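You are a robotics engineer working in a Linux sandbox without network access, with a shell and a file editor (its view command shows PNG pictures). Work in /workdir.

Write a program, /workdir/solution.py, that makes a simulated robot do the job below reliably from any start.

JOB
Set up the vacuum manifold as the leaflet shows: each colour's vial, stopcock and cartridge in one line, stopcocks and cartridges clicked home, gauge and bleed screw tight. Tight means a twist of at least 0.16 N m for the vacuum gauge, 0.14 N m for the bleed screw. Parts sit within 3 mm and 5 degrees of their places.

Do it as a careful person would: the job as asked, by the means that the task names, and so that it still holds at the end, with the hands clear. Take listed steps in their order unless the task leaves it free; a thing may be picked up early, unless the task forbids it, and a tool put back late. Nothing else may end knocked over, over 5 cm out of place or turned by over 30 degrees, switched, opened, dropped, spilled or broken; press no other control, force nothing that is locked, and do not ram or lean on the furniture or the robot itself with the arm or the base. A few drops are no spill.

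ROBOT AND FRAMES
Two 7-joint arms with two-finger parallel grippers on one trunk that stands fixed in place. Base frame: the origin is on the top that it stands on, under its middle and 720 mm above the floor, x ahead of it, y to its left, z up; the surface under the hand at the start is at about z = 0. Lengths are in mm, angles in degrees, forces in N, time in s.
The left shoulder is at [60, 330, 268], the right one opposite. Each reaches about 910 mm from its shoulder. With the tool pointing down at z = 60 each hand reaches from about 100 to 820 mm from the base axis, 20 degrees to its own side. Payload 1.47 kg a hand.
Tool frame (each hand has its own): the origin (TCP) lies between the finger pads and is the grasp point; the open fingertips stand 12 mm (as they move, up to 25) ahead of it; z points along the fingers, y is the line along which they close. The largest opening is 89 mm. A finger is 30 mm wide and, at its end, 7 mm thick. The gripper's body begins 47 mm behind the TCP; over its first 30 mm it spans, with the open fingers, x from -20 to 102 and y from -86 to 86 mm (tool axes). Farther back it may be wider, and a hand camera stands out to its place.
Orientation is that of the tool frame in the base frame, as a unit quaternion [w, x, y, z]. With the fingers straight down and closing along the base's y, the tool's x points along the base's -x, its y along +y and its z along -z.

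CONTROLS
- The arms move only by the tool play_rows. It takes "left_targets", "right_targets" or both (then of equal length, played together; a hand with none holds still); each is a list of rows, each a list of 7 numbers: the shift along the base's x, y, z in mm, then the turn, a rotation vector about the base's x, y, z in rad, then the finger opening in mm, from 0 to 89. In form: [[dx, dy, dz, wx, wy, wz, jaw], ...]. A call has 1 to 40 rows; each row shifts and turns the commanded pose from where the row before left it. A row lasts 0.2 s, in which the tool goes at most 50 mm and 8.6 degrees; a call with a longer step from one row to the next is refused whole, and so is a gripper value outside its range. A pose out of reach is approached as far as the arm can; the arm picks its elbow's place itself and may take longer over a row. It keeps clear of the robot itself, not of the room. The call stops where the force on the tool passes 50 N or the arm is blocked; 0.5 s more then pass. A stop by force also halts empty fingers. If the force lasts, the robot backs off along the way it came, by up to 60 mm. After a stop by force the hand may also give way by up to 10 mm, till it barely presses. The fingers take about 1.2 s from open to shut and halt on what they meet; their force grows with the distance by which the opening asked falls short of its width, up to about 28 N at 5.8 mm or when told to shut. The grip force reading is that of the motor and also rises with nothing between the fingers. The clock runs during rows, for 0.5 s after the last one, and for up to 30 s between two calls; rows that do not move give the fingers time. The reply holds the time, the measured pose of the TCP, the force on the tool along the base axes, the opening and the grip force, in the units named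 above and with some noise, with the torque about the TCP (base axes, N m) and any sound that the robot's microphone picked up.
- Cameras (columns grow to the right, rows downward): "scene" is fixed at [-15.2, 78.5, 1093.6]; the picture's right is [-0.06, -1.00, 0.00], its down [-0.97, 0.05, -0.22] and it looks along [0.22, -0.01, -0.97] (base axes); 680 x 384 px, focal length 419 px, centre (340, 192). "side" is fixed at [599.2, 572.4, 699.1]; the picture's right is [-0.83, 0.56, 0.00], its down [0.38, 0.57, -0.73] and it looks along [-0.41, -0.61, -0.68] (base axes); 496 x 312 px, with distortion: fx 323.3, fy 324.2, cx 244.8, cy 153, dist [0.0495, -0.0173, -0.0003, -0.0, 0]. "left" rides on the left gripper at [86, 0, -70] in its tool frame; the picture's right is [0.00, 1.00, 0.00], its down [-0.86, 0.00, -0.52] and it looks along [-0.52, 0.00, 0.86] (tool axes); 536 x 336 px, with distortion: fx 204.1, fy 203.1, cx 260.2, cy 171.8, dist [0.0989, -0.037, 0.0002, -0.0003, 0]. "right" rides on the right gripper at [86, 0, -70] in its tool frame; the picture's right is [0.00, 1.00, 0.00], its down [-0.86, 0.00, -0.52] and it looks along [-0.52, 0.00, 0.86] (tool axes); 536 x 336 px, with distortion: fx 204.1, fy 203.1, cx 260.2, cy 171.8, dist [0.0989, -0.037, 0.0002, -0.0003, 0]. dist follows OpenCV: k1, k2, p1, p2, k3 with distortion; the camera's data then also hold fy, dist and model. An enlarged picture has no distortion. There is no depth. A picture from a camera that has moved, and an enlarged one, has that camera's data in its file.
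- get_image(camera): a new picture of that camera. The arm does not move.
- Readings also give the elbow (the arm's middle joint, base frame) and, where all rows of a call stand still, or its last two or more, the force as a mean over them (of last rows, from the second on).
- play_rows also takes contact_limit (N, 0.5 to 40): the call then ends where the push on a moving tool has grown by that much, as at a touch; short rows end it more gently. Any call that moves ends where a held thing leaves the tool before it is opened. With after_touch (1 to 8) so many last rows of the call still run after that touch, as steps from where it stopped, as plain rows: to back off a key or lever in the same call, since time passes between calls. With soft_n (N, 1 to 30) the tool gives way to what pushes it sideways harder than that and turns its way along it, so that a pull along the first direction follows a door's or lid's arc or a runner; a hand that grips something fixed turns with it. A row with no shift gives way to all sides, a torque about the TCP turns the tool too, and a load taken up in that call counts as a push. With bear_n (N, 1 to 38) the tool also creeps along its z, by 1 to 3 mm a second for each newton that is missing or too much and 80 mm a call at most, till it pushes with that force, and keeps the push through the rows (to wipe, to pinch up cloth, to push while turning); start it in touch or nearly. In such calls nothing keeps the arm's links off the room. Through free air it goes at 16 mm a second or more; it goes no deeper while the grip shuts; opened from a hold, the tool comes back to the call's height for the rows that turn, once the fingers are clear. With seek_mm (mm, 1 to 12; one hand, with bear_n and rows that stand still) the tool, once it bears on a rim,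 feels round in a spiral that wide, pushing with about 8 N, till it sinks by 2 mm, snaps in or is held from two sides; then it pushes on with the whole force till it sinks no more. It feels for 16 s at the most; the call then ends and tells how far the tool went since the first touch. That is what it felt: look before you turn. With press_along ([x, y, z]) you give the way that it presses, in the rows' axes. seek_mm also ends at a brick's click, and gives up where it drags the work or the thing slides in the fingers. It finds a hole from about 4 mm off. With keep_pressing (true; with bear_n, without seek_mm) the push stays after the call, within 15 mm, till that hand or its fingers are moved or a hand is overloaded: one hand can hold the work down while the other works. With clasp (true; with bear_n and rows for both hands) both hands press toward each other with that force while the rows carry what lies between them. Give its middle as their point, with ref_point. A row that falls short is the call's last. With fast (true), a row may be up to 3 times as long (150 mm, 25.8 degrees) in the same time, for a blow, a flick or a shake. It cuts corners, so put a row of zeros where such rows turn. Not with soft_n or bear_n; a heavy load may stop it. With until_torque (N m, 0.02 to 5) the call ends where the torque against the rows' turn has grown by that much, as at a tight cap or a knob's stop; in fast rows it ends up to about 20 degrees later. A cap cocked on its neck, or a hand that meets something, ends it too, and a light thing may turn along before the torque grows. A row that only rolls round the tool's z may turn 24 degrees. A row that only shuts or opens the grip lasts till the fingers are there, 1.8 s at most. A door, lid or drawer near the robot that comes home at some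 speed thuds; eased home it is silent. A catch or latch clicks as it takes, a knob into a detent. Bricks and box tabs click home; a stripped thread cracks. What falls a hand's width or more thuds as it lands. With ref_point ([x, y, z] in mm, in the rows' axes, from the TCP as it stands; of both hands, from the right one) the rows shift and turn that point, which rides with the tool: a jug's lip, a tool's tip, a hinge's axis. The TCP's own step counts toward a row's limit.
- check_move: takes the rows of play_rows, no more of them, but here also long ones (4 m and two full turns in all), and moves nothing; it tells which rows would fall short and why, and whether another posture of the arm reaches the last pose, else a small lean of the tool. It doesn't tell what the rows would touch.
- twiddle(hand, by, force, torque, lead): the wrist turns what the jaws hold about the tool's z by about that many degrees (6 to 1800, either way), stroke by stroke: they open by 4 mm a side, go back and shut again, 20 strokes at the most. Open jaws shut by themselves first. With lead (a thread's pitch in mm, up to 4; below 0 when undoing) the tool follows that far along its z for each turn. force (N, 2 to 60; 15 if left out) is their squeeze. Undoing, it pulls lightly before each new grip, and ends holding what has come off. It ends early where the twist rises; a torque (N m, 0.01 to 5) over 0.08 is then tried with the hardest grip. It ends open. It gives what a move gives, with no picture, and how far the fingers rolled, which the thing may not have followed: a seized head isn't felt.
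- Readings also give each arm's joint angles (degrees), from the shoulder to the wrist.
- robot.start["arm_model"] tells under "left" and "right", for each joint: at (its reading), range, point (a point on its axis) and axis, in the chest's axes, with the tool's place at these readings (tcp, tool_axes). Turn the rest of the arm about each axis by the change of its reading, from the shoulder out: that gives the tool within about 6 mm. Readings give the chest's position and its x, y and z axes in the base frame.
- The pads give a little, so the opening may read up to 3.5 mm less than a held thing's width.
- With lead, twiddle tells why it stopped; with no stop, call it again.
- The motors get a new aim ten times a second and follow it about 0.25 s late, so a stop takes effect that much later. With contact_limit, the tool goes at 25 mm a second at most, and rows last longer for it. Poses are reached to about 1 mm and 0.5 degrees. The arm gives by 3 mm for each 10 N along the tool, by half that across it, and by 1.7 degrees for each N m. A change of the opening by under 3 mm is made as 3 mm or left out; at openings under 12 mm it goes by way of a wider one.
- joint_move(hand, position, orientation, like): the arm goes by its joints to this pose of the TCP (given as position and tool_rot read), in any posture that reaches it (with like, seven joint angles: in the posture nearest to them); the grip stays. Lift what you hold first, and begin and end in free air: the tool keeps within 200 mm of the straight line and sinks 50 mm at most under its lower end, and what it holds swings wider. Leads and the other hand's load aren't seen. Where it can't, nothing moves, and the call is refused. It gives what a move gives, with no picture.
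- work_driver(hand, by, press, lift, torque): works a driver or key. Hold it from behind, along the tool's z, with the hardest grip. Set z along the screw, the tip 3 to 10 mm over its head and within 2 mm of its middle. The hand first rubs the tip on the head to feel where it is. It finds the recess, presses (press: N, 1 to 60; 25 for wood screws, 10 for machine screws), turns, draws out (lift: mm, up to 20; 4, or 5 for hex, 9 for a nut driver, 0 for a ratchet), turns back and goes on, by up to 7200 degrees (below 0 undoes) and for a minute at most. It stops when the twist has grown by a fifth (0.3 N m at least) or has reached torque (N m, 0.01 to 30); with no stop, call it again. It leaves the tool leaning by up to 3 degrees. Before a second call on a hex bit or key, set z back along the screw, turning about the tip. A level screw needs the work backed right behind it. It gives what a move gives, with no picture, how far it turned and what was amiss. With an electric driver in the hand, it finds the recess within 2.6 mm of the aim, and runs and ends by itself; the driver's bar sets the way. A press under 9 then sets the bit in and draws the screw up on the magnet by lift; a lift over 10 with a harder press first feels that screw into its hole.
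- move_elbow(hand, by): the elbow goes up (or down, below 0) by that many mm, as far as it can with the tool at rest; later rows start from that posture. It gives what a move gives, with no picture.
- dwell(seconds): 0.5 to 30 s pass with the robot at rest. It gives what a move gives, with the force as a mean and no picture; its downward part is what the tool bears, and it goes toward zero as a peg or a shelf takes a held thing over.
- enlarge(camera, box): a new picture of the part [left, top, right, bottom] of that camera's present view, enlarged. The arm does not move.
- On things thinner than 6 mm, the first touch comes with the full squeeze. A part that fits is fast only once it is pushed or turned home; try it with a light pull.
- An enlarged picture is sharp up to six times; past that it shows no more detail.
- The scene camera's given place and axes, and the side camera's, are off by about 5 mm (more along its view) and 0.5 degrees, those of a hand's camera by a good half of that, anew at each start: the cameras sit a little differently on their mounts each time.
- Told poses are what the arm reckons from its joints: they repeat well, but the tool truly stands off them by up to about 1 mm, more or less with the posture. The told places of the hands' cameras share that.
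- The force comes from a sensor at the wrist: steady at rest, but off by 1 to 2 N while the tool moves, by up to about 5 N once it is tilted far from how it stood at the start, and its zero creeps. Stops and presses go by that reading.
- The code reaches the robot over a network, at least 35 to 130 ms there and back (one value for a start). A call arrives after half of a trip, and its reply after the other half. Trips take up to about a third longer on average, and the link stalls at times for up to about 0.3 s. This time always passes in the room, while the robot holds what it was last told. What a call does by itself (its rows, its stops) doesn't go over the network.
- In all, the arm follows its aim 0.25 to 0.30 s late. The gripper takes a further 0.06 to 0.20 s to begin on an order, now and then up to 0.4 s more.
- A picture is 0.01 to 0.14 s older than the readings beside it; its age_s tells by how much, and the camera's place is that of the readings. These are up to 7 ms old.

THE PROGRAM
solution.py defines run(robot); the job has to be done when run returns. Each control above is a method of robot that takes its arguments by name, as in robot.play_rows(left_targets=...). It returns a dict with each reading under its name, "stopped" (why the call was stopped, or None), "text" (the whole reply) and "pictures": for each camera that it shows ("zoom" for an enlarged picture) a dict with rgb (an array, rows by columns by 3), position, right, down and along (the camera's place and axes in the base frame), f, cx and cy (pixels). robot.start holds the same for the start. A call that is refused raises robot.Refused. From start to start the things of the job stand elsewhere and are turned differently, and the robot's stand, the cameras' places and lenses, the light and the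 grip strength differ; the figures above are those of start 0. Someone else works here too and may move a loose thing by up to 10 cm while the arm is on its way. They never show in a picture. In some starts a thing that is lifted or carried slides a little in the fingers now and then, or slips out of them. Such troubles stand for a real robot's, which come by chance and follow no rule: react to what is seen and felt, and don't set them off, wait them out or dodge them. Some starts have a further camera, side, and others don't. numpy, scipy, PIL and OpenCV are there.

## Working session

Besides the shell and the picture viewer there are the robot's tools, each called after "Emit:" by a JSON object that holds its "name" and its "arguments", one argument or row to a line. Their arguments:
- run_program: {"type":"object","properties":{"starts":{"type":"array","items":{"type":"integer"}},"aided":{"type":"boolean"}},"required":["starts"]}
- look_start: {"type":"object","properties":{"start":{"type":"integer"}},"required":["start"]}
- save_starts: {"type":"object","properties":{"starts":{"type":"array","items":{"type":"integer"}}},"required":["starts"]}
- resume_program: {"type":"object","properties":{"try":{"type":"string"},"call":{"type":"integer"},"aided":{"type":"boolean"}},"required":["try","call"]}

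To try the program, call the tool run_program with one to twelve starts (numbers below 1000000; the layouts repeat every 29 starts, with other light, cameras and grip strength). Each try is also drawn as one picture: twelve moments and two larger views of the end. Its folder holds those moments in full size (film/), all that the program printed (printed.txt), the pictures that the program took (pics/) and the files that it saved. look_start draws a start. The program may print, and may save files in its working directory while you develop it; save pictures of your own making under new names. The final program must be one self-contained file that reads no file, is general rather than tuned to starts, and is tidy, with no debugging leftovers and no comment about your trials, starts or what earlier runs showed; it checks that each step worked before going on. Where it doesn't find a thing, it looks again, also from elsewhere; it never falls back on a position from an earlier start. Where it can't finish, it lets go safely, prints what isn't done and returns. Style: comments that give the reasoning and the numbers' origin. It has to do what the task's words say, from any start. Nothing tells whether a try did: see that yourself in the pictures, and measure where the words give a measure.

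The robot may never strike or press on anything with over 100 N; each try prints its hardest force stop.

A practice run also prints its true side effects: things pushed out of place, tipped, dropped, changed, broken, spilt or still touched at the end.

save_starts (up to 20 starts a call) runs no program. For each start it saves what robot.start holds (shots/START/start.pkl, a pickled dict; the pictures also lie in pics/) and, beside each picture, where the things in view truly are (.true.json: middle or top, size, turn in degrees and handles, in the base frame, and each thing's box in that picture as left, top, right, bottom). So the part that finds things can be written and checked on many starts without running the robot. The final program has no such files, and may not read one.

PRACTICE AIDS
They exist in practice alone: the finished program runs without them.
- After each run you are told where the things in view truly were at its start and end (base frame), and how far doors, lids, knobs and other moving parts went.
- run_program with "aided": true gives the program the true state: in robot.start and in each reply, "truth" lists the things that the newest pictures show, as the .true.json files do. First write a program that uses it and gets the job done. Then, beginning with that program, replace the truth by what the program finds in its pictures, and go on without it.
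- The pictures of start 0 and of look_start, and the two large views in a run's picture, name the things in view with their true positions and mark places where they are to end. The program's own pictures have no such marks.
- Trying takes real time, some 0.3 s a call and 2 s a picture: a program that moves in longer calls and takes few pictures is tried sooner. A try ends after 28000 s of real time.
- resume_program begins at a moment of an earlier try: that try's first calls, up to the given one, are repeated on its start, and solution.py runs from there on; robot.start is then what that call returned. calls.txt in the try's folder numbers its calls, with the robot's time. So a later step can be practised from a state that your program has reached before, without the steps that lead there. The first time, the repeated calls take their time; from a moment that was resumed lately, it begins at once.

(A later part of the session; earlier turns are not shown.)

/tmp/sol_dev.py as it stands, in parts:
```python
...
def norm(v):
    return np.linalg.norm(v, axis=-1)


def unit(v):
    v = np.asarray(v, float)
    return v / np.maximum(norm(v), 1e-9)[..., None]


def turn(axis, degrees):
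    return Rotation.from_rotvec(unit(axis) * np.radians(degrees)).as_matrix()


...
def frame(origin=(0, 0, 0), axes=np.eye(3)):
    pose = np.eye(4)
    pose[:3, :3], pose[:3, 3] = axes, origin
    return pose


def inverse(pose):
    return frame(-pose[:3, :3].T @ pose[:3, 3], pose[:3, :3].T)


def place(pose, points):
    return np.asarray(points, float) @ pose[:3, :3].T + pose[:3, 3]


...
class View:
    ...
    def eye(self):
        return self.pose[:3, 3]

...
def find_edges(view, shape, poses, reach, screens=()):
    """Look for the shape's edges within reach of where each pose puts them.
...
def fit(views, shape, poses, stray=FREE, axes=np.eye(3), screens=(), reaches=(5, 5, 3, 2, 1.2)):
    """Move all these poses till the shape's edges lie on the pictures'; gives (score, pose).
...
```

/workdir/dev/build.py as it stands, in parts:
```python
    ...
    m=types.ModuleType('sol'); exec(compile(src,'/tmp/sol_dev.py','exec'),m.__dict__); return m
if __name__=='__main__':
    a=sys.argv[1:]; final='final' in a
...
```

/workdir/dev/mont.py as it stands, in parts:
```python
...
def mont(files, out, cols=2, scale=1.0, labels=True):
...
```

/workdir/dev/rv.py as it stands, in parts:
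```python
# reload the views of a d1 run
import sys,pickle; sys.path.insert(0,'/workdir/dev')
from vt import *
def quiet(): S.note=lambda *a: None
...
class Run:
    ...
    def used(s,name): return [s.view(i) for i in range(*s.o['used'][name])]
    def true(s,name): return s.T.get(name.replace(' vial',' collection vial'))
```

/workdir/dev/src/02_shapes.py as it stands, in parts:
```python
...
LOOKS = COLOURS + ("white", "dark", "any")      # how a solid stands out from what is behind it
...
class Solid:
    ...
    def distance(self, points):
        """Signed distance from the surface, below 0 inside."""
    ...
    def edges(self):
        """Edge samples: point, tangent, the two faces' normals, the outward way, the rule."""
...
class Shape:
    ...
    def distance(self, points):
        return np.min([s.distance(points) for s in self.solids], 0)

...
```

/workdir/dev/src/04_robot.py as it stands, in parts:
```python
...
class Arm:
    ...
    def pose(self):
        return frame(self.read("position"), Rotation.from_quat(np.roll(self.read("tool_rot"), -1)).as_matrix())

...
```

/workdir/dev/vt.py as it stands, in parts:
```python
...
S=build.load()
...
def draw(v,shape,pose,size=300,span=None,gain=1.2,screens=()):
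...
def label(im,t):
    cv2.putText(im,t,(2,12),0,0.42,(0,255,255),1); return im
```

Emit:
{"name": "run_program", "arguments": {
  "starts": [32,55,52,56,57,41,44,48,51,46]
}}

```text
start 32: the program ran to its end; ended at 220 s after 154 calls; force stops 0; side effects: none; picture: runs/015_start32/film.png
truly, at the start (base frame, mm): manifold lid middle [345.0, 169.0, 19.0], turned -8.0 degrees; red collection vial middle [409.0, 291.0, 42.0], turned -112.0 degrees; yellow collection vial middle [324.0, 326.0, 42.0], turned -112.0 degrees; green collection vial middle [452.0, 274.0, 42.0], turned -112.0 degrees; blue collection vial middle [367.0, 309.0, 42.0], turned -112.0 degrees; vacuum gauge middle [108.0, 12.0, 19.0], turned -20.0 degrees; bleed screw middle [415.0, -125.0, 15.0], turned 176.0 degrees; red stopcock middle [496.0, -249.0, 5.0], turned -177.0 degrees; yellow stopcock middle [402.0, -177.0, 5.0], turned -6.0 degrees; green stopcock middle [142.0, -197.0, 6.0], turned -15.0 degrees; blue stopcock middle [394.0, -48.0, 6.0], turned -21.0 degrees; red cartridge middle [125.0, -93.0, 9.0], turned 76.0 degrees; yellow cartridge middle [236.0, -108.0, 9.0], turned 81.0 degrees; green cartridge middle [272.0, -403.0, 14.0], turned 30.0 degrees; blue cartridge middle [442.0, 17.0, 9.0], turned 111.0 degrees; manifold tank middle [330.0, -40.0, 46.0], turned -90.0 degrees
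truly, at the end (base frame, mm): manifold lid middle [345.0, 169.0, 19.0], turned -8.0 degrees; red collection vial middle [409.0, 291.0, 42.0], turned -112.0 degrees; yellow collection vial middle [324.0, 326.0, 42.0], turned -112.0 degrees; green collection vial middle [452.0, 274.0, 42.0], turned -112.0 degrees; blue collection vial middle [367.0, 309.0, 42.0], turned -112.0 degrees; vacuum gauge middle [108.0, 12.0, 19.0], turned -20.0 degrees; bleed screw middle [415.0, -125.0, 15.0], turned 176.0 degrees; red stopcock middle [496.0, -249.0, 5.0], turned -177.0 degrees; yellow stopcock middle [402.0, -177.0, 5.0], turned -6.0 degrees; green stopcock middle [142.0, -197.0, 6.0], turned -15.0 degrees; blue stopcock middle [394.0, -48.0, 6.0], turned -21.0 degrees; red cartridge middle [125.0, -93.0, 9.0], turned 76.0 degrees; yellow cartridge middle [236.0, -108.0, 9.0], turned 81.0 degrees; green cartridge middle [272.0, -403.0, 14.0], turned 30.0 degrees; blue cartridge middle [442.0, 17.0, 9.0], turned 111.0 degrees; manifold tank middle [330.0, -40.0, 46.0], turned -90.0 degrees

start 55: the program ran to its end; ended at 201 s after 161 calls; force stops 0; side effects: none; picture: runs/015_start55/film.png
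truly, at the start (base frame, mm): manifold lid middle [265.0, 399.0, 19.0], turned -3.0 degrees; red collection vial middle [342.0, 571.0, 42.0], turned -95.0 degrees; yellow collection vial middle [250.0, 579.0, 42.0], turned -95.0 degrees; green collection vial middle [387.0, 567.0, 42.0], turned -95.0 degrees; blue collection vial middle [296.0, 575.0, 42.0], turned -95.0 degrees; vacuum gauge middle [273.0, -163.0, 20.0], turned -178.0 degrees; bleed screw middle [197.0, 226.0, 15.0], turned 109.0 degrees; red stopcock middle [215.0, -58.0, 7.0], turned 12.0 degrees; yellow stopcock middle [219.0, 146.0, 5.0], turned -26.0 degrees; green stopcock middle [442.0, 89.0, 6.0], turned 140.0 degrees; blue stopcock middle [447.0, 163.0, 6.0], turned 138.0 degrees; red cartridge middle [151.0, 12.0, 9.0], turned -144.0 degrees; yellow cartridge middle [153.0, -166.0, 9.0], turned 113.0 degrees; green cartridge middle [552.0, -140.0, 9.0], turned 80.0 degrees; blue cartridge middle [424.0, -75.0, 9.0], turned -12.0 degrees; leaflet middle [609.0, 210.0, 133.0], turned -90.0 degrees
truly, at the end (base frame, mm): manifold lid middle [265.0, 399.0, 19.0], turned -3.0 degrees; red collection vial middle [342.0, 571.0, 42.0], turned -95.0 degrees; yellow collection vial middle [250.0, 579.0, 42.0], turned -95.0 degrees; green collection vial middle [387.0, 567.0, 42.0], turned -95.0 degrees; blue collection vial middle [296.0, 575.0, 42.0], turned -95.0 degrees; vacuum gauge middle [273.0, -163.0, 20.0], turned -178.0 degrees; bleed screw middle [197.0, 226.0, 15.0], turned 109.0 degrees; red stopcock middle [215.0, -58.0, 7.0], turned 12.0 degrees; yellow stopcock middle [219.0, 146.0, 5.0], turned -26.0 degrees; green stopcock middle [442.0, 89.0, 6.0], turned 140.0 degrees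; blue stopcock middle [447.0, 163.0, 6.0], turned 138.0 degrees; red cartridge middle [151.0, 12.0, 9.0], turned -144.0 degrees; yellow cartridge middle [153.0, -166.0, 9.0], turned 113.0 degrees; green cartridge middle [552.0, -140.0, 9.0], turned 80.0 degrees; blue cartridge middle [424.0, -75.0, 9.0], turned -12.0 degrees; manifold tank middle [330.0, 210.0, 46.0], turned -90.0 degrees

start 52: the program ran to its end; ended at 232 s after 165 calls; force stops 0; side effects: none; picture: runs/015_start52/film.png
truly, at the start (base frame, mm): manifold lid middle [319.0, 227.0, 19.0], turned 3.0 degrees; red collection vial middle [293.0, 363.0, 42.0], turned -108.0 degrees; yellow collection vial middle [205.0, 391.0, 42.0], turned -108.0 degrees; green collection vial middle [336.0, 349.0, 42.0], turned -108.0 degrees; blue collection vial middle [249.0, 377.0, 42.0], turned -108.0 degrees; vacuum gauge middle [180.0, -341.0, 19.0], turned 45.0 degrees; bleed screw middle [393.0, -248.0, 15.0], turned 60.0 degrees; red stopcock middle [318.0, -147.0, 6.0], turned 137.0 degrees; yellow stopcock middle [4.0, -145.0, 6.0], turned 45.0 degrees; green stopcock middle [376.0, 42.0, 6.0], turned 115.0 degrees; blue stopcock middle [166.0, -205.0, 13.0], turned 169.0 degrees; red cartridge middle [456.0, -373.0, 9.0], turned 12.0 degrees; yellow cartridge middle [352.0, -98.0, 9.0], turned -127.0 degrees; green cartridge middle [86.0, -92.0, 9.0], turned -84.0 degrees; blue cartridge middle [291.0, -404.0, 9.0], turned -93.0 degrees; leaflet middle [559.0, 10.0, 133.0], turned -90.0 degrees
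truly, at the end (base frame, mm): manifold lid middle [319.0, 227.0, 19.0], turned 3.0 degrees; red collection vial middle [293.0, 363.0, 42.0], turned -108.0 degrees; yellow collection vial middle [205.0, 391.0, 42.0], turned -108.0 degrees; green collection vial middle [336.0, 349.0, 42.0], turned -108.0 degrees; blue collection vial middle [249.0, 377.0, 42.0], turned -108.0 degrees; vacuum gauge middle [180.0, -341.0, 19.0], turned 45.0 degrees; bleed screw middle [393.0, -248.0, 15.0], turned 60.0 degrees; red stopcock middle [318.0, -147.0, 6.0], turned 137.0 degrees; yellow stopcock middle [4.0, -145.0, 6.0], turned 45.0 degrees; green stopcock middle [376.0, 42.0, 6.0], turned 115.0 degrees; blue stopcock middle [166.0, -205.0, 13.0], turned 169.0 degrees; red cartridge middle [456.0, -373.0, 9.0], turned 12.0 degrees; yellow cartridge middle [352.0, -98.0, 9.0], turned -127.0 degrees; green cartridge middle [86.0, -92.0, 9.0], turned -84.0 degrees; blue cartridge middle [291.0, -404.0, 9.0], turned -93.0 degrees; fittings holder middle [270.0, -245.0, 8.0], turned -90.0 degrees

start 56: the program ran to its end; ended at 203 s after 150 calls; force stops 0; side effects: none; picture: runs/015_start56/film.png
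truly, at the start (base frame, mm): manifold lid middle [147.0, 163.0, 19.0], turned 147.0 degrees; red collection vial middle [436.0, 371.0, 42.0], turned -98.0 degrees; yellow collection vial middle [345.0, 384.0, 42.0], turned -98.0 degrees; green collection vial middle [481.0, 364.0, 42.0], turned -98.0 degrees; blue collection vial middle [390.0, 378.0, 42.0], turned -98.0 degrees; vacuum gauge middle [104.0, -40.0, 19.0], turned -164.0 degrees; bleed screw middle [238.0, -55.0, 15.0], turned -120.0 degrees; red stopcock middle [383.0, -300.0, 5.0], turned -37.0 degrees; yellow stopcock middle [395.0, -47.0, 5.0], turned -60.0 degrees; green stopcock middle [206.0, 33.0, 5.0], turned -34.0 degrees; blue stopcock middle [483.0, -152.0, 6.0], turned 149.0 degrees; red cartridge middle [492.0, -227.0, 9.0], turned -21.0 degrees; yellow cartridge middle [336.0, -388.0, 9.0], turned -78.0 degrees; green cartridge middle [173.0, 2.0, 9.0], turned -80.0 degrees; blue cartridge middle [436.0, -24.0, 9.0], turned 157.0 degrees; fittings holder middle [320.0, -195.0, 8.0], turned -90.0 degrees
truly, at the end (base frame, mm): manifold lid middle [147.0, 163.0, 19.0], turned 147.0 degrees; red collection vial middle [436.0, 371.0, 42.0], turned -98.0 degrees; yellow collection vial middle [345.0, 384.0, 42.0], turned -98.0 degrees; green collection vial middle [481.0, 364.0, 42.0], turned -98.0 degrees; blue collection vial middle [390.0, 378.0, 42.0], turned -98.0 degrees; vacuum gauge middle [104.0, -40.0, 19.0], turned -164.0 degrees; bleed screw middle [238.0, -55.0, 15.0], turned -120.0 degrees; yellow stopcock middle [395.0, -47.0, 5.0], turned -60.0 degrees; green stopcock middle [206.0, 33.0, 5.0], turned -34.0 degrees; blue stopcock middle [483.0, -152.0, 6.0], turned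 149.0 degrees; red cartridge middle [492.0, -227.0, 9.0], turned -21.0 degrees; yellow cartridge middle [336.0, -388.0, 9.0], turned -78.0 degrees; green cartridge middle [173.0, 2.0, 9.0], turned -80.0 degrees; blue cartridge middle [436.0, -24.0, 9.0], turned 157.0 degrees; manifold tank middle [330.0, 60.0, 46.0], turned -90.0 degrees; fittings holder middle [320.0, -195.0, 8.0], turned -90.0 degrees

start 57: the program ran to its end; ended at 216 s after 158 calls; force stops 0; side effects: none; picture: runs/015_start57/film.png
truly, at the start (base frame, mm): manifold lid middle [327.0, 330.0, 19.0], turned 3.0 degrees; red collection vial middle [265.0, 457.0, 42.0], turned -84.0 degrees; yellow collection vial middle [173.0, 448.0, 42.0], turned -84.0 degrees; green collection vial middle [311.0, 461.0, 42.0], turned -84.0 degrees; blue collection vial middle [219.0, 452.0, 42.0], turned -84.0 degrees; vacuum gauge middle [167.0, -219.0, 19.0], turned -81.0 degrees; bleed screw middle [527.0, -119.0, 15.0], turned 15.0 degrees; red stopcock middle [259.0, -284.0, 6.0], turned 169.0 degrees; yellow stopcock middle [436.0, -205.0, 6.0], turned -77.0 degrees; green stopcock middle [389.0, -93.0, 23.0], turned 0.0 degrees; blue stopcock middle [425.0, -70.0, 5.0], turned 8.0 degrees; red cartridge middle [380.0, -299.0, 9.0], turned -168.0 degrees; yellow cartridge middle [421.0, 30.0, 9.0], turned -136.0 degrees; green cartridge middle [215.0, 52.0, 9.0], turned 142.0 degrees; blue cartridge middle [121.0, -18.0, 9.0], turned -67.0 degrees; leaflet middle [579.0, 147.0, 133.0], turned -88.0 degrees
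truly, at the end (base frame, mm): manifold lid middle [327.0, 330.0, 19.0], turned 3.0 degrees; red collection vial middle [265.0, 457.0, 42.0], turned -84.0 degrees; yellow collection vial middle [173.0, 448.0, 42.0], turned -84.0 degrees; green collection vial middle [311.0, 461.0, 42.0], turned -84.0 degrees; blue collection vial middle [219.0, 452.0, 42.0], turned -84.0 degrees; vacuum gauge middle [167.0, -219.0, 19.0], turned -81.0 degrees; bleed screw middle [527.0, -119.0, 15.0], turned 15.0 degrees; red stopcock middle [259.0, -284.0, 6.0], turned 169.0 degrees; yellow stopcock middle [436.0, -205.0, 6.0], turned -77.0 degrees; green stopcock middle [389.0, -93.0, 23.0], turned 0.0 degrees; blue stopcock middle [425.0, -70.0, 5.0], turned 8.0 degrees; red cartridge middle [380.0, -299.0, 9.0], turned -168.0 degrees; yellow cartridge middle [421.0, 30.0, 9.0], turned -136.0 degrees; green cartridge middle [215.0, 52.0, 9.0], turned 142.0 degrees; blue cartridge middle [121.0, -18.0, 9.0], turned -67.0 degrees; fittings holder middle [320.0, -145.0, 8.0], turned -90.0 degrees

start 41: the program ran to its end; ended at 187 s after 142 calls; force stops 0; side effects: none; picture: runs/015_start41/film.png
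truly, at the start (base frame, mm): manifold lid middle [263.0, 131.0, 19.0], turned 3.0 degrees; red collection vial middle [355.0, 280.0, 42.0], turned -55.0 degrees; yellow collection vial middle [279.0, 228.0, 42.0], turned -55.0 degrees; green collection vial middle [393.0, 306.0, 42.0], turned -55.0 degrees; blue collection vial middle [317.0, 254.0, 42.0], turned -55.0 degrees; vacuum gauge middle [270.0, -527.0, 19.0], turned 167.0 degrees; bleed screw middle [375.0, -88.0, 15.0], turned -137.0 degrees; red stopcock middle [135.0, -169.0, 5.0], turned -165.0 degrees; yellow stopcock middle [348.0, -190.0, 6.0], turned -24.0 degrees; green stopcock middle [344.0, -522.0, 6.0], turned 54.0 degrees; blue stopcock middle [92.0, -411.0, 5.0], turned -57.0 degrees; red cartridge middle [392.0, -39.0, 9.0], turned 171.0 degrees; yellow cartridge middle [186.0, -23.0, 9.0], turned -101.0 degrees; green cartridge middle [185.0, -195.0, 9.0], turned -113.0 degrees; blue cartridge middle [426.0, -306.0, 9.0], turned 96.0 degrees; leaflet middle [559.0, -90.0, 133.0], turned -90.0 degrees
truly, at the end (base frame, mm): manifold lid middle [263.0, 131.0, 19.0], turned 3.0 degrees; red collection vial middle [355.0, 280.0, 42.0], turned -55.0 degrees; yellow collection vial middle [279.0, 228.0, 42.0], turned -55.0 degrees; green collection vial middle [393.0, 306.0, 42.0], turned -55.0 degrees; blue collection vial middle [317.0, 254.0, 42.0], turned -55.0 degrees; vacuum gauge middle [270.0, -527.0, 19.0], turned 167.0 degrees; bleed screw middle [375.0, -88.0, 15.0], turned -137.0 degrees; red stopcock middle [135.0, -169.0, 5.0], turned -165.0 degrees; yellow stopcock middle [348.0, -190.0, 6.0], turned -24.0 degrees; green stopcock middle [344.0, -522.0, 6.0], turned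 54.0 degrees; blue stopcock middle [92.0, -411.0, 5.0], turned -57.0 degrees; red cartridge middle [392.0, -39.0, 9.0], turned 171.0 degrees; yellow cartridge middle [186.0, -23.0, 9.0], turned -101.0 degrees; green cartridge middle [185.0, -195.0, 9.0], turned -113.0 degrees; blue cartridge middle [426.0, -306.0, 9.0], turned 96.0 degrees; manifold tank middle [280.0, -90.0, 46.0], turned -90.0 degrees

start 44: the program ran to its end; ended at 193 s after 158 calls; force stops 0; side effects: none; picture: runs/015_start44/film.png
truly, at the start (base frame, mm): manifold lid middle [133.0, 591.0, 19.0], turned -77.0 degrees; red collection vial middle [433.0, 652.0, 42.0], turned -112.0 degrees; yellow collection vial middle [348.0, 687.0, 42.0], turned -112.0 degrees; green collection vial middle [475.0, 635.0, 42.0], turned -112.0 degrees; blue collection vial middle [390.0, 670.0, 42.0], turned -112.0 degrees; vacuum gauge middle [122.0, 101.0, 19.0], turned 52.0 degrees; bleed screw middle [466.0, 33.0, 15.0], turned -45.0 degrees; red stopcock middle [265.0, 383.0, 6.0], turned 119.0 degrees; yellow stopcock middle [304.0, -91.0, 5.0], turned 0.0 degrees; green stopcock middle [445.0, 237.0, 6.0], turned -169.0 degrees; blue stopcock middle [460.0, 315.0, 6.0], turned 171.0 degrees; red cartridge middle [222.0, 205.0, 9.0], turned 79.0 degrees; yellow cartridge middle [432.0, 392.0, 9.0], turned -133.0 degrees; green cartridge middle [202.0, 389.0, 9.0], turned -80.0 degrees; blue cartridge middle [159.0, -33.0, 9.0], turned -119.0 degrees; fittings holder middle [320.0, 55.0, 8.0], turned -90.0 degrees
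truly, at the end (base frame, mm): manifold lid middle [133.0, 591.0, 19.0], turned -77.0 degrees; red collection vial middle [433.0, 652.0, 42.0], turned -112.0 degrees; yellow collection vial middle [348.0, 687.0, 42.0], turned -112.0 degrees; green collection vial middle [475.0, 635.0, 42.0], turned -112.0 degrees; blue collection vial middle [390.0, 670.0, 42.0], turned -112.0 degrees; vacuum gauge middle [122.0, 101.0, 19.0], turned 52.0 degrees; bleed screw middle [466.0, 33.0, 15.0], turned -45.0 degrees; red stopcock middle [265.0, 383.0, 6.0], turned 119.0 degrees; yellow stopcock middle [304.0, -91.0, 5.0], turned 0.0 degrees; green stopcock middle [445.0, 237.0, 6.0], turned -169.0 degrees; blue stopcock middle [460.0, 315.0, 6.0], turned 171.0 degrees; red cartridge middle [222.0, 205.0, 9.0], turned 79.0 degrees; yellow cartridge middle [432.0, 392.0, 9.0], turned -133.0 degrees; green cartridge middle [202.0, 389.0, 9.0], turned -80.0 degrees; blue cartridge middle [159.0, -33.0, 9.0], turned -119.0 degrees; fittings holder middle [320.0, 55.0, 8.0], turned -90.0 degrees

start 48: the program ran to its end; ended at 195 s after 149 calls; force stops 0; side effects: none; picture: runs/015_start48/film.png
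truly, at the start (base frame, mm): manifold lid middle [444.0, 104.0, 19.0], turned 95.0 degrees; red collection vial middle [262.0, 144.0, 42.0], turned -110.0 degrees; yellow collection vial middle [176.0, 175.0, 42.0], turned -110.0 degrees; green collection vial middle [305.0, 128.0, 42.0], turned -110.0 degrees; blue collection vial middle [219.0, 159.0, 42.0], turned -110.0 degrees; vacuum gauge middle [183.0, -9.0, 19.0], turned -46.0 degrees; bleed screw middle [459.0, -69.0, 15.0], turned -100.0 degrees; red stopcock middle [486.0, -214.0, 6.0], turned -152.0 degrees; yellow stopcock middle [180.0, -234.0, 6.0], turned 157.0 degrees; green stopcock middle [198.0, -78.0, 6.0], turned -39.0 degrees; blue stopcock middle [474.0, -447.0, 5.0], turned 118.0 degrees; red cartridge middle [147.0, -87.0, 9.0], turned 26.0 degrees; yellow cartridge middle [520.0, -320.0, 9.0], turned -53.0 degrees; green cartridge middle [475.0, -147.0, 9.0], turned -77.0 degrees; blue cartridge middle [423.0, -154.0, 9.0], turned -99.0 degrees; manifold tank middle [330.0, -40.0, 46.0], turned -90.0 degrees
truly, at the end (base frame, mm): manifold lid middle [444.0, 104.0, 19.0], turned 95.0 degrees; red collection vial middle [262.0, 144.0, 42.0], turned -110.0 degrees; yellow collection vial middle [176.0, 175.0, 42.0], turned -110.0 degrees; green collection vial middle [305.0, 128.0, 42.0], turned -110.0 degrees; blue collection vial middle [219.0, 159.0, 42.0], turned -110.0 degrees; vacuum gauge middle [183.0, -9.0, 19.0], turned -46.0 degrees; bleed screw middle [459.0, -69.0, 15.0], turned -100.0 degrees; red stopcock middle [486.0, -214.0, 6.0], turned -152.0 degrees; yellow stopcock middle [180.0, -234.0, 6.0], turned 157.0 degrees; green stopcock middle [198.0, -78.0,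 6.0], turned -39.0 degrees; blue stopcock middle [474.0, -447.0, 5.0], turned 118.0 degrees; red cartridge middle [147.0, -87.0, 9.0], turned 26.0 degrees; yellow cartridge middle [520.0, -320.0, 9.0], turned -53.0 degrees; green cartridge middle [475.0, -147.0, 9.0], turned -77.0 degrees; blue cartridge middle [423.0, -154.0, 9.0], turned -99.0 degrees; leaflet middle [609.0, -40.0, 133.0], turned -90.0 degrees

start 51: the program ran to its end; ended at 209 s after 154 calls; force stops 0; side effects: none; picture: runs/015_start51/film.png
truly, at the start (base frame, mm): manifold lid middle [368.0, 300.0, 19.0], turned 177.0 degrees; red collection vial middle [250.0, 468.0, 42.0], turned -54.0 degrees; yellow collection vial middle [176.0, 413.0, 42.0], turned -54.0 degrees; green collection vial middle [287.0, 495.0, 42.0], turned -54.0 degrees; blue collection vial middle [213.0, 441.0, 42.0], turned -54.0 degrees; vacuum gauge middle [286.0, -281.0, 19.0], turned 152.0 degrees; bleed screw middle [356.0, -309.0, 15.0], turned 4.0 degrees; red stopcock middle [442.0, 108.0, 6.0], turned 94.0 degrees; yellow stopcock middle [379.0, 227.0, 6.0], turned -11.0 degrees; green stopcock middle [123.0, -156.0, 6.0], turned -77.0 degrees; blue stopcock middle [163.0, 60.0, 6.0], turned -101.0 degrees; red cartridge middle [182.0, 125.0, 9.0], turned -117.0 degrees; yellow cartridge middle [244.0, 99.0, 9.0], turned -178.0 degrees; green cartridge middle [444.0, -44.0, 9.0], turned 142.0 degrees; blue cartridge middle [446.0, 50.0, 9.0], turned -146.0 degrees; fittings holder middle [320.0, -145.0, 8.0], turned -90.0 degrees
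truly, at the end (base frame, mm): manifold lid middle [368.0, 300.0, 19.0], turned 177.0 degrees; red collection vial middle [250.0, 468.0, 42.0], turned -54.0 degrees; yellow collection vial middle [176.0, 413.0, 42.0], turned -54.0 degrees; green collection vial middle [287.0, 495.0, 42.0], turned -54.0 degrees; blue collection vial middle [213.0, 441.0, 42.0], turned -54.0 degrees; vacuum gauge middle [286.0, -281.0, 19.0], turned 152.0 degrees; bleed screw middle [356.0, -309.0, 15.0], turned 4.0 degrees; red stopcock middle [442.0, 108.0, 6.0], turned 94.0 degrees; yellow stopcock middle [379.0, 227.0, 6.0], turned -11.0 degrees; green stopcock middle [123.0, -156.0, 6.0], turned -77.0 degrees; blue stopcock middle [163.0, 60.0, 6.0], turned -101.0 degrees; red cartridge middle [182.0, 125.0, 9.0], turned -117.0 degrees; yellow cartridge middle [244.0, 99.0, 9.0], turned -178.0 degrees; green cartridge middle [444.0, -44.0, 9.0], turned 142.0 degrees; blue cartridge middle [446.0, 50.0, 9.0], turned -146.0 degrees; manifold tank middle [330.0, 110.0, 46.0], turned -90.0 degrees

start 46: the program ran to its end; ended at 194 s after 154 calls; force stops 0; side effects: none; picture: runs/015_start46/film.png
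truly, at the start (base frame, mm): manifold lid middle [226.0, 438.0, 19.0], turned 2.0 degrees; red collection vial middle [359.0, 536.0, 42.0], turned -93.0 degrees; yellow collection vial middle [267.0, 541.0, 42.0], turned -93.0 degrees; green collection vial middle [405.0, 534.0, 42.0], turned -93.0 degrees; blue collection vial middle [313.0, 538.0, 42.0], turned -93.0 degrees; vacuum gauge middle [144.0, -41.0, 19.0], turned 121.0 degrees; bleed screw middle [279.0, -105.0, 23.0], turned -26.0 degrees; red stopcock middle [411.0, 115.0, 6.0], turned -42.0 degrees; yellow stopcock middle [445.0, 309.0, 6.0], turned -34.0 degrees; green stopcock middle [260.0, 111.0, 6.0], turned -120.0 degrees; blue stopcock middle [452.0, 172.0, 6.0], turned 155.0 degrees; red cartridge middle [353.0, 58.0, 9.0], turned 174.0 degrees; yellow cartridge middle [144.0, 81.0, 9.0], turned 83.0 degrees; green cartridge middle [511.0, -89.0, 9.0], turned -74.0 degrees; blue cartridge middle [143.0, -161.0, 9.0], turned 70.0 degrees; manifold tank middle [330.0, 210.0, 46.0], turned -90.0 degrees
truly, at the end (base frame, mm): manifold lid middle [226.0, 438.0, 19.0], turned 2.0 degrees; red collection vial middle [359.0, 536.0, 42.0], turned -93.0 degrees; yellow collection vial middle [267.0, 541.0, 42.0], turned -93.0 degrees; green collection vial middle [405.0, 534.0, 42.0], turned -93.0 degrees; blue collection vial middle [313.0, 538.0, 42.0], turned -93.0 degrees; vacuum gauge middle [144.0, -41.0, 19.0], turned 121.0 degrees; bleed screw middle [279.0, -105.0, 23.0], turned -26.0 degrees; red stopcock middle [411.0, 115.0, 6.0], turned -42.0 degrees; yellow stopcock middle [445.0, 309.0, 6.0], turned -34.0 degrees; green stopcock middle [260.0, 111.0, 6.0], turned -120.0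 degrees; blue stopcock middle [452.0, 172.0, 6.0], turned 155.0 degrees; red cartridge middle [353.0, 58.0, 9.0], turned 174.0 degrees; yellow cartridge middle [144.0, 81.0, 9.0], turned 83.0 degrees; green cartridge middle [511.0, -89.0, 9.0], turned -74.0 degrees; blue cartridge middle [143.0, -161.0, 9.0], turned 70.0 degrees; fittings holder middle [320.0, -45.0, 8.0], turned -90.0 degrees
```

```bash
cd /workdir
grep -h "SETBACK\|go_and_see" runs/015*/log.txt | sort | uniq -c; grep -h "^calib" runs/015*/log.txt | cut -c1-150; grep -h "SURVEYED\|DONE" runs/015*/log.txt | tr '\n' ' '; python - <<'E'
import sys; sys.path.insert(0,'dev')
from rv import *
for d in sorted(glob.glob('runs/015*')):
    r=Run(d[5:]); out=[]
    for n,p in r.P.items():
        t=r.true(n)
        if t is None: continue
        e=None if p.pose is None else S.norm(p.middle-t['centre'])
        k=np.diff(r.o['used'][n])[0]
        if e is None or e>6 or k<3: out.append(f"{n}:{e if e is None else round(e)}/{k}")
    print(d[5:],np.round(r.sc.tank.pose[:2,3],1),[None if t.pose is None else np.round(t.pose[:2,3]).tolist() for t in r.sc.holders+r.sc.leaflets],out)
E
```

```text
      1 SETBACK joint_move was refused: it found no way there; nothing moved
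      1 SETBACK the right arm has no clear way
     13 go_and_see joint_move was refused: it found no way there; nothing moved
      5 go_and_see the left arm has no clear way
      7 go_and_see the right arm has no clear way
calib [-0.5, -0.17, 0.86] [-0.21, 0.07, 0.15] [-1.34, 1.17, 0.31] [0.11, 0.1, 0.14] [[329.4, -40.1, 0.0] z[-0.0, -0.0, 1.0] x[-0.0, -1.0, -0.0]] [0.2,
calib [-1.75, 0.46, -2.39] [-0.25, -0.11, -0.23] [1.15, -1.31, 3.29] [-0.44, -0.14, 0.11] [[280.0, -90.4, -0.0] z[-0.0, -0.0, 1.0] x[-0.0, -1.0, -0.0]
calib [-3.29, 1.95, 0.02] [-0.28, 0.4, 0.0] [0.42, -3.47, 2.5] [-0.0, -0.03, 0.27] [[330.2, 309.7, -0.0] z[-0.0, 0.0, 1.0] x[-0.0, -1.0, 0.0]] [0.21, 
calib [-1.99, -0.39, -3.67] [0.01, -0.11, 0.1] [-4.09, -3.64, -0.47] [-0.12, -0.09, -0.02] [[330.5, 209.9, -0.0] z[-0.0, -0.0, 1.0] x[-0.0, -1.0, -0.0
calib [-0.49, 0.6, -3.53] [-0.17, 0.15, -0.08] [-0.77, -0.4, 1.85] [0.25, 0.06, 0.07] [[330.1, -39.7, 0.0] z[-0.0, -0.0, 1.0] x[-0.0, -1.0, -0.0]] [0.
calib [0.47, 1.23, -4.32] [0.08, -0.05, -0.16] [2.11, 0.47, 1.73] [0.14, -0.14, 0.31] [[330.4, 109.7, -0.0] z[-0.0, -0.0, 1.0] x[-0.0, -1.0, -0.0]] [0
calib [-0.95, 2.14, 4.68] [-0.2, -0.32, 0.03] [0.96, 0.03, 2.04] [-0.09, 0.04, -0.05] [[279.8, 10.4, 0.0] z[0.0, -0.0, 1.0] x[0.0, -1.0, -0.0]] [-0.19
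calib [0.11, -0.41, 0.97] [-0.09, -0.02, 0.12] [-1.03, -1.77, -2.46] [-0.03, 0.09, -0.06] [[329.9, 209.0, -0.0] z[-0.0, 0.0, 1.0] x[-0.0, -1.0, 0.0]] 
calib [2.22, 1.54, -2.89] [-0.03, 0.12, -0.2] [-0.25, -1.56, 4.89] [0.2, 0.04, -0.2] [[329.4, 60.9, 0.0] z[0.0, -0.0, 1.0] x[0.0, -1.0, -0.0]] [-0.27,
calib [-0.05, 2.48, -0.95] [0.03, 0.11, -0.12] [-0.37, -2.15, 1.94] [0.1, 0.36, 0.25] [[330.2, 109.7, -0.0] z[-0.0, -0.0, 1.0] x[-0.0, -1.0, -0.0]] [0
SURVEYED 122.98 23.16 DONE 364.96 54.5 SURVEYED 152.93 26.0 DONE 337.06 41.05 SURVEYED 153.57 23.11 DONE 346.98 38.81 SURVEYED 160.21 27.0 DONE 359.3 41.57 SURVEYED 157.9 28.08 DONE 366.57 46.59 SURVEYED 146.5 28.32 DONE 359.66 42.94 SURVEYED 147.51 23.7 DONE 405.42 51.08 SURVEYED 122.17 22.6 DONE 329.49 41.19 SURVEYED 158.4 27.22 DONE 361.99 43.96 SURVEYED 147.3 28.96 DONE 379.62 52.17 015_start32 [329.4 -40.1] [[318.0, -290.0], [386.0, 299.0], [513.0, -40.0], [512.0, -797.0]] ['red vial:7/3', 'yellow vial:7/3', 'green vial:717/3', 'blue vial:8/3', 'green stopcock:1/2', 'blue stopcock:1/2']
015_start41 [280.  -90.4] [[275.0, -339.0], [335.0, 266.0], [464.0, -90.0], [464.0, -847.0]] ['red vial:7/3', 'yellow vial:6/3', 'blue vial:565/3', 'yellow stopcock:1/2', 'blue stopcock:1/2']
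015_start44 [330.2 309.7] [[320.0, 54.0], [411.0, 659.0], [515.0, -450.0], [514.0, 309.0]] ['yellow vial:6/3', 'blue vial:6/3', 'red stopcock:1/2']
015_start46 [330.5 209.9] [[320.0, -46.0], [337.0, 536.0], [515.0, -549.0], [515.0, 209.0]] ['bleed screw:8/3']
015_start48 [330.1 -39.7] [[319.0, -288.0], [242.0, 152.0], [514.0, -40.0], [513.0, -796.0]] ['green vial:331/3', 'blue vial:6/3']
015_start51 [330.4 109.7] [[428.0, 161.0], [233.0, 454.0], [515.0, 110.0], [514.0, -651.0]] ['yellow vial:323/3', 'green vial:558/3', 'yellow stopcock:17/3']
015_start52 [279.8  10.4] [[564.0, 306.0], [272.0, 369.0], [461.0, 11.0], [465.0, -746.0]] ['blue vial:66/3', 'yellow stopcock:1/2', 'blue stopcock:8/3', 'vacuum gauge:1/2']
015_start55 [329.9 209. ] [[319.0, -47.0], [318.0, 571.0], [513.0, -551.0], [514.0, 208.0]] ['green vial:41/3', 'blue vial:43/3']
015_start56 [329.4  60.9] [[319.0, -194.0], [412.0, 375.0], [504.0, 38.0], [514.0, -697.0]] ['red vial:6/3', 'green vial:67/3', 'yellow stopcock:2/2', 'bleed screw:14/3']
015_start57 [330.2 109.7] [[379.0, 204.0], [245.0, 454.0], [485.0, 143.0], [515.0, -649.0]] ['yellow vial:6/3', 'blue vial:488/3', 'green stopcock:21/3', 'vacuum gauge:1/2']
```

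```bash
cd /workdir && cat > dev/tune.py <<'E'
import sys; sys.path.insert(0,'/workdir/dev')
from rv import *
quiet()
RUNS=[d.split('/')[-1] for d in sorted(glob.glob('/workdir/runs/015*'))]
def true_poses(p,t):
    c=np.array(t['centre'],float)
    if p.kind=='lid': return [S.frame(c*(1,1,0),S.turn(S.Z,t['yaw']+k)) for k in (0,180)]
    out=[]
    for axes,h in p.rests:
        for yaw in range(0,360,15 if axes[2,2]<.9 and axes[2,2]>-.9 else 360):
            R=S.turn(S.Z,yaw)@axes; m=R@p.shape.middle
            if abs(h+m[2]-c[2])<3.5: out.append(S.frame([c[0]-m[0],c[1]-m[1],h],R))
    return out
def cases(kind):
    for d in RUNS:
        r=Run(d)
        for n,p in r.P.items():
            t=r.true(n)
            if p.kind!=kind or t is None or p.pose is None or S.norm(p.middle-t['centre'])>25: continue
            V=r.used(n); poses=true_poses(p,t)
            if len(V)>=2 and poses: yield r,p,t,V,poses
def stats(kind,show=0,pick=None):
    rows={}; sc=[]; ims=[]; errs=[]
    for r,p,t,V,poses in cases(kind):
        scr=[r.sc.tank]+([r.sc.holders[1]] if kind=='vial' else [])
        s,pose=S.fit(V,p.shape,poses,(2,2,.05,.05,.05,10),screens=scr,reaches=(3,2,1.2,1.2))
        s,pose=S.fit(V,p.shape,pose,S.LEVEL,screens=scr,reaches=(1.2,1.2)); sc.append(s); errs.append(S.place(pose,p.shape.middle)-t['centre'])
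        if len(ims)<show and (pick is None or pick(s)): ims+=[label(draw(v,p.shape,pose,330,screens=scr),f'{r.start} {s:.2f}') for v in V[-2:]]
        for v in V:
            h,w,ac,off,sure,step,_=S.find_edges(v,p.shape,pose[None],1.2,scr)
            loc=S.place(S.inverse(pose),w); al=ac@pose[:3,:3]
            for q,a,o,su,st in zip(loc,al,off,sure,step):
                i=S.norm(p.shape.edges[0]-q).argmin(); tan=p.shape.edges[1][i]
                sol=min((s for s in p.shape.solids if s.look and S.LOOKS.index(s.look)==p.shape.edges[6][i]),key=lambda s:abs(s.distance(q)))
                k=p.shape.solids.index(sol); rad=(q-sol.middle)*(1,1,0)
                if sol.round: key=(k,sol.look if sol.look not in S.COLOURS else 'col','side r%.1f'%sol.half[0] if abs(tan[2])>.9 else 'rim r%.1f z%.1f'%(sol.half[0],q[2])); rad=S.unit(rad)
                else:
                    n=p.shape.edges[2][i]+(p.shape.edges[3][i] if abs(tan[2])>.9 else 0); key=(k,sol.look,'n%s z%s'%(n.round().astype(int).tolist(),'-' if abs(tan[2])>.9 else '%.1f'%q[2])); rad=n
                rows.setdefault(key,[]).append((a@rad,a[2],o,su,st))
    print(kind,len(sc),'score',np.percentile(sc,[0,10,50,100]).round(2),'err mean',np.mean(errs,0).round(1),'sd',np.std(errs,0).round(1))
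    for key in sorted(rows):
        a=np.array(rows[key]); w=a[:,3]**2; x=np.zeros(2)
        for it in range(6):
            res=a[:,2]-a[:,:2]@x; ww=w/(1+(res/.5)**2); x=np.linalg.solve((a[:,:2].T*ww)@a[:,:2]+np.eye(2)*.5,(a[:,:2].T*ww)@a[:,2])
        met=w/(1+(a[:,2]/np.maximum(a[:,4],.45))**4); met2=w/(1+(res/np.maximum(a[:,4],.45))**4)
        print('   ',key,len(a),'dr %.2f dz %.2f sure %.2f met %.2f -> %.2f'%(*x,w.mean(),met.mean(),met2.mean()))
    if ims: mont(ims,'/workdir/view/a.png',6 if len(ims)>12 else 4)
if __name__=='__main__':
    for k in sys.argv[2:]: stats(k,int(sys.argv[1]))
E
python dev/tune.py 24 vial stopcock cartridge lid gauge bleed
```

```text
vial 30 score [0.38 0.43 0.56 0.69] err mean [ 0.   0.4 -0. ] sd [0.5 0.3 0. ]
    (1, 'any', 'side r7.8') 540 dr 0.11 dz 0.00 sure 1.00 met 0.66 -> 0.67
    (2, 'col', 'rim r8.0 z44.0') 686 dr 0.30 dz -0.74 sure 0.99 met 0.49 -> 0.80
    (2, 'col', 'side r8.0') 1080 dr 0.36 dz 0.00 sure 0.98 met 0.61 -> 0.79
    (3, 'any', 'rim r7.9 z74.0') 1350 dr -0.03 dz -0.26 sure 1.00 met 0.59 -> 0.61
stopcock 38 score [0.39 0.44 0.54 0.73] err mean [ 0.2 -0.1 -0.1] sd [0.7 0.8 0.5]
    (0, 'col', 'rim r2.0 z-0.0') 104 dr -0.60 dz 0.04 sure 0.92 met 0.51 -> 0.62
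    (0, 'col', 'rim r2.0 z0.0') 217 dr -0.59 dz 0.10 sure 0.97 met 0.59 -> 0.71
    (0, 'col', 'side r2.0') 212 dr 0.19 dz 0.00 sure 0.96 met 0.60 -> 0.63
    (1, 'col', 'rim r6.5 z28.0') 696 dr -0.31 dz 0.22 sure 0.99 met 0.72 -> 0.76
    (1, 'col', 'rim r6.5 z7.0') 599 dr -0.15 dz -0.24 sure 0.94 met 0.65 -> 0.68
    (1, 'col', 'side r6.5') 1069 dr 0.15 dz 0.00 sure 0.99 met 0.60 -> 0.61
    (3, 'white', 'n[-1, -1, 0] z-') 100 dr -0.37 dz -0.00 sure 0.94 met 0.44 -> 0.57
    (3, 'white', 'n[-1, 0, 0] z24.5') 51 dr -0.82 dz -0.56 sure 0.91 met 0.19 -> 0.55
    (3, 'white', 'n[-1, 0, 0] z8.5') 46 dr -0.42 dz 0.62 sure 0.91 met 0.27 -> 0.47
    (3, 'white', 'n[-1, 1, 0] z-') 84 dr -0.64 dz -0.00 sure 1.00 met 0.29 -> 0.54
    (3, 'white', 'n[0, -1, 0] z24.5') 56 dr -1.09 dz -0.39 sure 0.95 met 0.27 -> 0.63
    (3, 'white', 'n[0, -1, 0] z8.5') 55 dr -0.83 dz -0.12 sure 0.93 met 0.61 -> 0.63
    (3, 'white', 'n[0, 1, 0] z24.5') 35 dr -1.04 dz -0.46 sure 0.89 met 0.33 -> 0.57
    (3, 'white', 'n[0, 1, 0] z8.5') 45 dr -1.17 dz -0.11 sure 0.88 met 0.33 -> 0.41
    (3, 'white', 'n[1, -1, 0] z-') 312 dr -0.13 dz 0.00 sure 1.00 met 0.59 -> 0.59
    (3, 'white', 'n[1, 0, 0] z24.5') 47 dr 0.03 dz -0.46 sure 0.89 met 0.57 -> 0.71
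    (3, 'white', 'n[1, 0, 0] z8.5') 55 dr 0.40 dz -0.25 sure 0.95 met 0.51 -> 0.71
    (3, 'white', 'n[1, 1, 0] z-') 116 dr 0.42 dz -0.00 sure 0.93 met 0.45 -> 0.64
cartridge 39 score [0.38 0.52 0.63 0.77] err mean [ 0.3 -0.1 -0.1] sd [0.5 0.7 0. ]
    (0, 'white', 'rim r2.0 z-0.0') 68 dr -0.76 dz 0.08 sure 0.99 met 0.51 -> 0.77
    (0, 'white', 'rim r2.0 z0.0') 283 dr -0.86 dz 0.13 sure 0.99 met 0.46 -> 0.74
    (0, 'white', 'side r2.0') 233 dr -0.10 dz -0.00 sure 1.00 met 0.79 -> 0.81
    (2, 'white', 'side r7.8') 1170 dr 0.12 dz 0.00 sure 1.00 met 0.75 -> 0.78
    (3, 'col', 'rim r8.0 z35.0') 615 dr -0.35 dz 0.07 sure 0.96 met 0.70 -> 0.79
    (3, 'col', 'rim r8.0 z67.0') 565 dr -0.43 dz -0.33 sure 0.94 met 0.50 -> 0.77
    (3, 'col', 'side r8.0') 1872 dr 0.24 dz -0.00 sure 0.99 met 0.63 -> 0.68
    (5, 'white', 'rim r10.5 z70.5') 906 dr -0.12 dz 0.17 sure 0.89 met 0.53 -> 0.59
    (5, 'white', 'rim r10.5 z73.0') 1216 dr -0.12 dz -0.05 sure 0.97 met 0.76 -> 0.77
lid 10 score [0.55 0.6  0.65 0.72] err mean [0.3 0.1 0. ] sd [0.6 0.5 0. ]
    (1, 'white', 'n[-1, -1, 0] z-') 12 dr -0.20 dz -0.00 sure 1.00 met 0.95 -> 0.97
    (1, 'white', 'n[-1, 0, 0] z14.0') 226 dr 0.21 dz -0.03 sure 0.98 met 0.79 -> 0.83
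    (1, 'white', 'n[-1, 1, 0] z-') 20 dr -0.27 dz 0.00 sure 1.00 met 0.66 -> 0.72
    (1, 'white', 'n[0, -1, 0] z14.0') 187 dr 0.30 dz -0.37 sure 1.00 met 0.94 -> 0.95
    (1, 'white', 'n[0, 1, 0] z14.0') 121 dr 0.30 dz -0.42 sure 1.00 met 0.96 -> 0.98
    (1, 'white', 'n[1, -1, 0] z-') 10 dr -0.06 dz 0.00 sure 0.98 met 0.79 -> 0.80
    (1, 'white', 'n[1, 0, 0] z14.0') 228 dr 0.13 dz 0.18 sure 0.99 met 0.85 -> 0.88
    (1, 'white', 'n[1, 1, 0] z-') 22 dr -0.48 dz 0.00 sure 1.00 met 0.63 -> 0.84
    (3, 'col', 'rim r9.5 z14.0') 232 dr -0.89 dz 2.01 sure 0.98 met 0.19 -> 0.79
    (3, 'col', 'rim r9.5 z25.0') 252 dr -0.63 dz 0.48 sure 0.99 met 0.67 -> 0.71
    (3, 'col', 'side r9.5') 102 dr -0.62 dz -0.00 sure 1.00 met 0.55 -> 0.64
    (4, 'dark', 'rim r8.0 z14.0') 203 dr -0.58 dz 2.32 sure 1.00 met 0.30 -> 0.71
    (4, 'dark', 'rim r8.0 z25.0') 201 dr -0.54 dz 0.03 sure 1.00 met 0.63 -> 0.70
    (4, 'dark', 'side r8.0') 103 dr -0.65 dz 0.00 sure 1.00 met 0.48 -> 0.56
    (5, 'col', 'rim r7.5 z14.0') 200 dr -0.44 dz 0.94 sure 1.00 met 0.62 -> 0.91
    (5, 'col', 'rim r7.5 z25.0') 216 dr -0.12 dz -1.12 sure 1.00 met 0.74 -> 0.94
    (5, 'col', 'side r7.5') 111 dr -0.13 dz -0.00 sure 1.00 met 0.93 -> 0.94
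    (6, 'col', 'rim r7.5 z14.0') 216 dr -0.50 dz 0.73 sure 1.00 met 0.64 -> 0.94
    (6, 'col', 'rim r7.5 z25.0') 234 dr -0.17 dz -0.91 sure 1.00 met 0.81 -> 0.96
    (6, 'col', 'side r7.5') 120 dr -0.07 dz 0.00 sure 1.00 met 0.96 -> 0.97
    (7, 'col', 'rim r7.5 z14.0') 212 dr -0.57 dz 0.78 sure 1.00 met 0.57 -> 0.94
    (7, 'col', 'rim r7.5 z25.0') 238 dr -0.37 dz -0.98 sure 0.99 met 0.63 -> 0.95
    (7, 'col', 'side r7.5') 120 dr -0.30 dz 0.00 sure 1.00 met 0.90 -> 0.97
    (8, 'col', 'rim r7.5 z14.0') 209 dr -0.43 dz 1.10 sure 1.00 met 0.60 -> 0.94
    (8, 'col', 'rim r7.5 z25.0') 227 dr -0.28 dz -0.82 sure 1.00 met 0.75 -> 0.95
    (8, 'col', 'side r7.5') 116 dr -0.20 dz 0.00 sure 1.00 met 0.94 -> 0.96
gauge 10 score [0.28 0.31 0.43 0.49] err mean [-0.2 -0.3 -0.5] sd [0.5 0.3 0.1]
    (0, 'col', 'rim r4.5 z0.0') 15 dr -0.44 dz -0.05 sure 0.91 met 0.64 -> 0.66
    (0, 'col', 'side r4.5') 8 dr -0.26 dz 0.00 sure 1.00 met 0.55 -> 0.73
    (1, 'col', 'rim r8.0 z9.0') 17 dr 0.73 dz -0.68 sure 1.00 met 0.13 -> 0.82
    (1, 'col', 'side r8.0') 12 dr 0.78 dz 0.00 sure 1.00 met 0.22 -> 0.54
    (2, 'dark', 'rim r20.0 z17.0') 353 dr -0.04 dz 0.58 sure 0.94 met 0.63 -> 0.67
    (2, 'dark', 'side r20.0') 224 dr -0.17 dz 0.00 sure 0.98 met 0.68 -> 0.70
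    (3, 'white', 'rim r19.2 z37.0') 784 dr -0.79 dz -1.17 sure 0.97 met 0.28 -> 0.76
bleed 9 score [0.4  0.4  0.47 0.55] err mean [ 0.2  0.1 -0. ] sd [0.5 0.6 0. ]
    (0, 'any', 'rim r3.5 z-0.0') 2 dr 0.04 dz 0.10 sure 1.00 met 0.30 -> 0.32
    (0, 'any', 'rim r3.5 z0.0') 24 dr -0.26 dz 0.63 sure 0.88 met 0.31 -> 0.45
    (0, 'any', 'side r3.5') 12 dr -0.38 dz 0.00 sure 1.00 met 0.53 -> 0.70
    (1, 'any', 'rim r7.5 z10.0') 49 dr 0.33 dz -0.82 sure 0.94 met 0.50 -> 0.67
    (1, 'any', 'side r7.5') 12 dr -0.03 dz 0.00 sure 0.77 met 0.62 -> 0.63
    (2, 'any', 'rim r12.3 z18.0') 331 dr -0.22 dz -1.14 sure 0.96 met 0.56 -> 0.63
    (2, 'any', 'rim r12.3 z30.0') 610 dr -0.49 dz -0.60 sure 1.00 met 0.43 -> 0.66
    (2, 'any', 'side r12.3') 162 dr -0.24 dz -0.00 sure 1.00 met 0.60 -> 0.64
```

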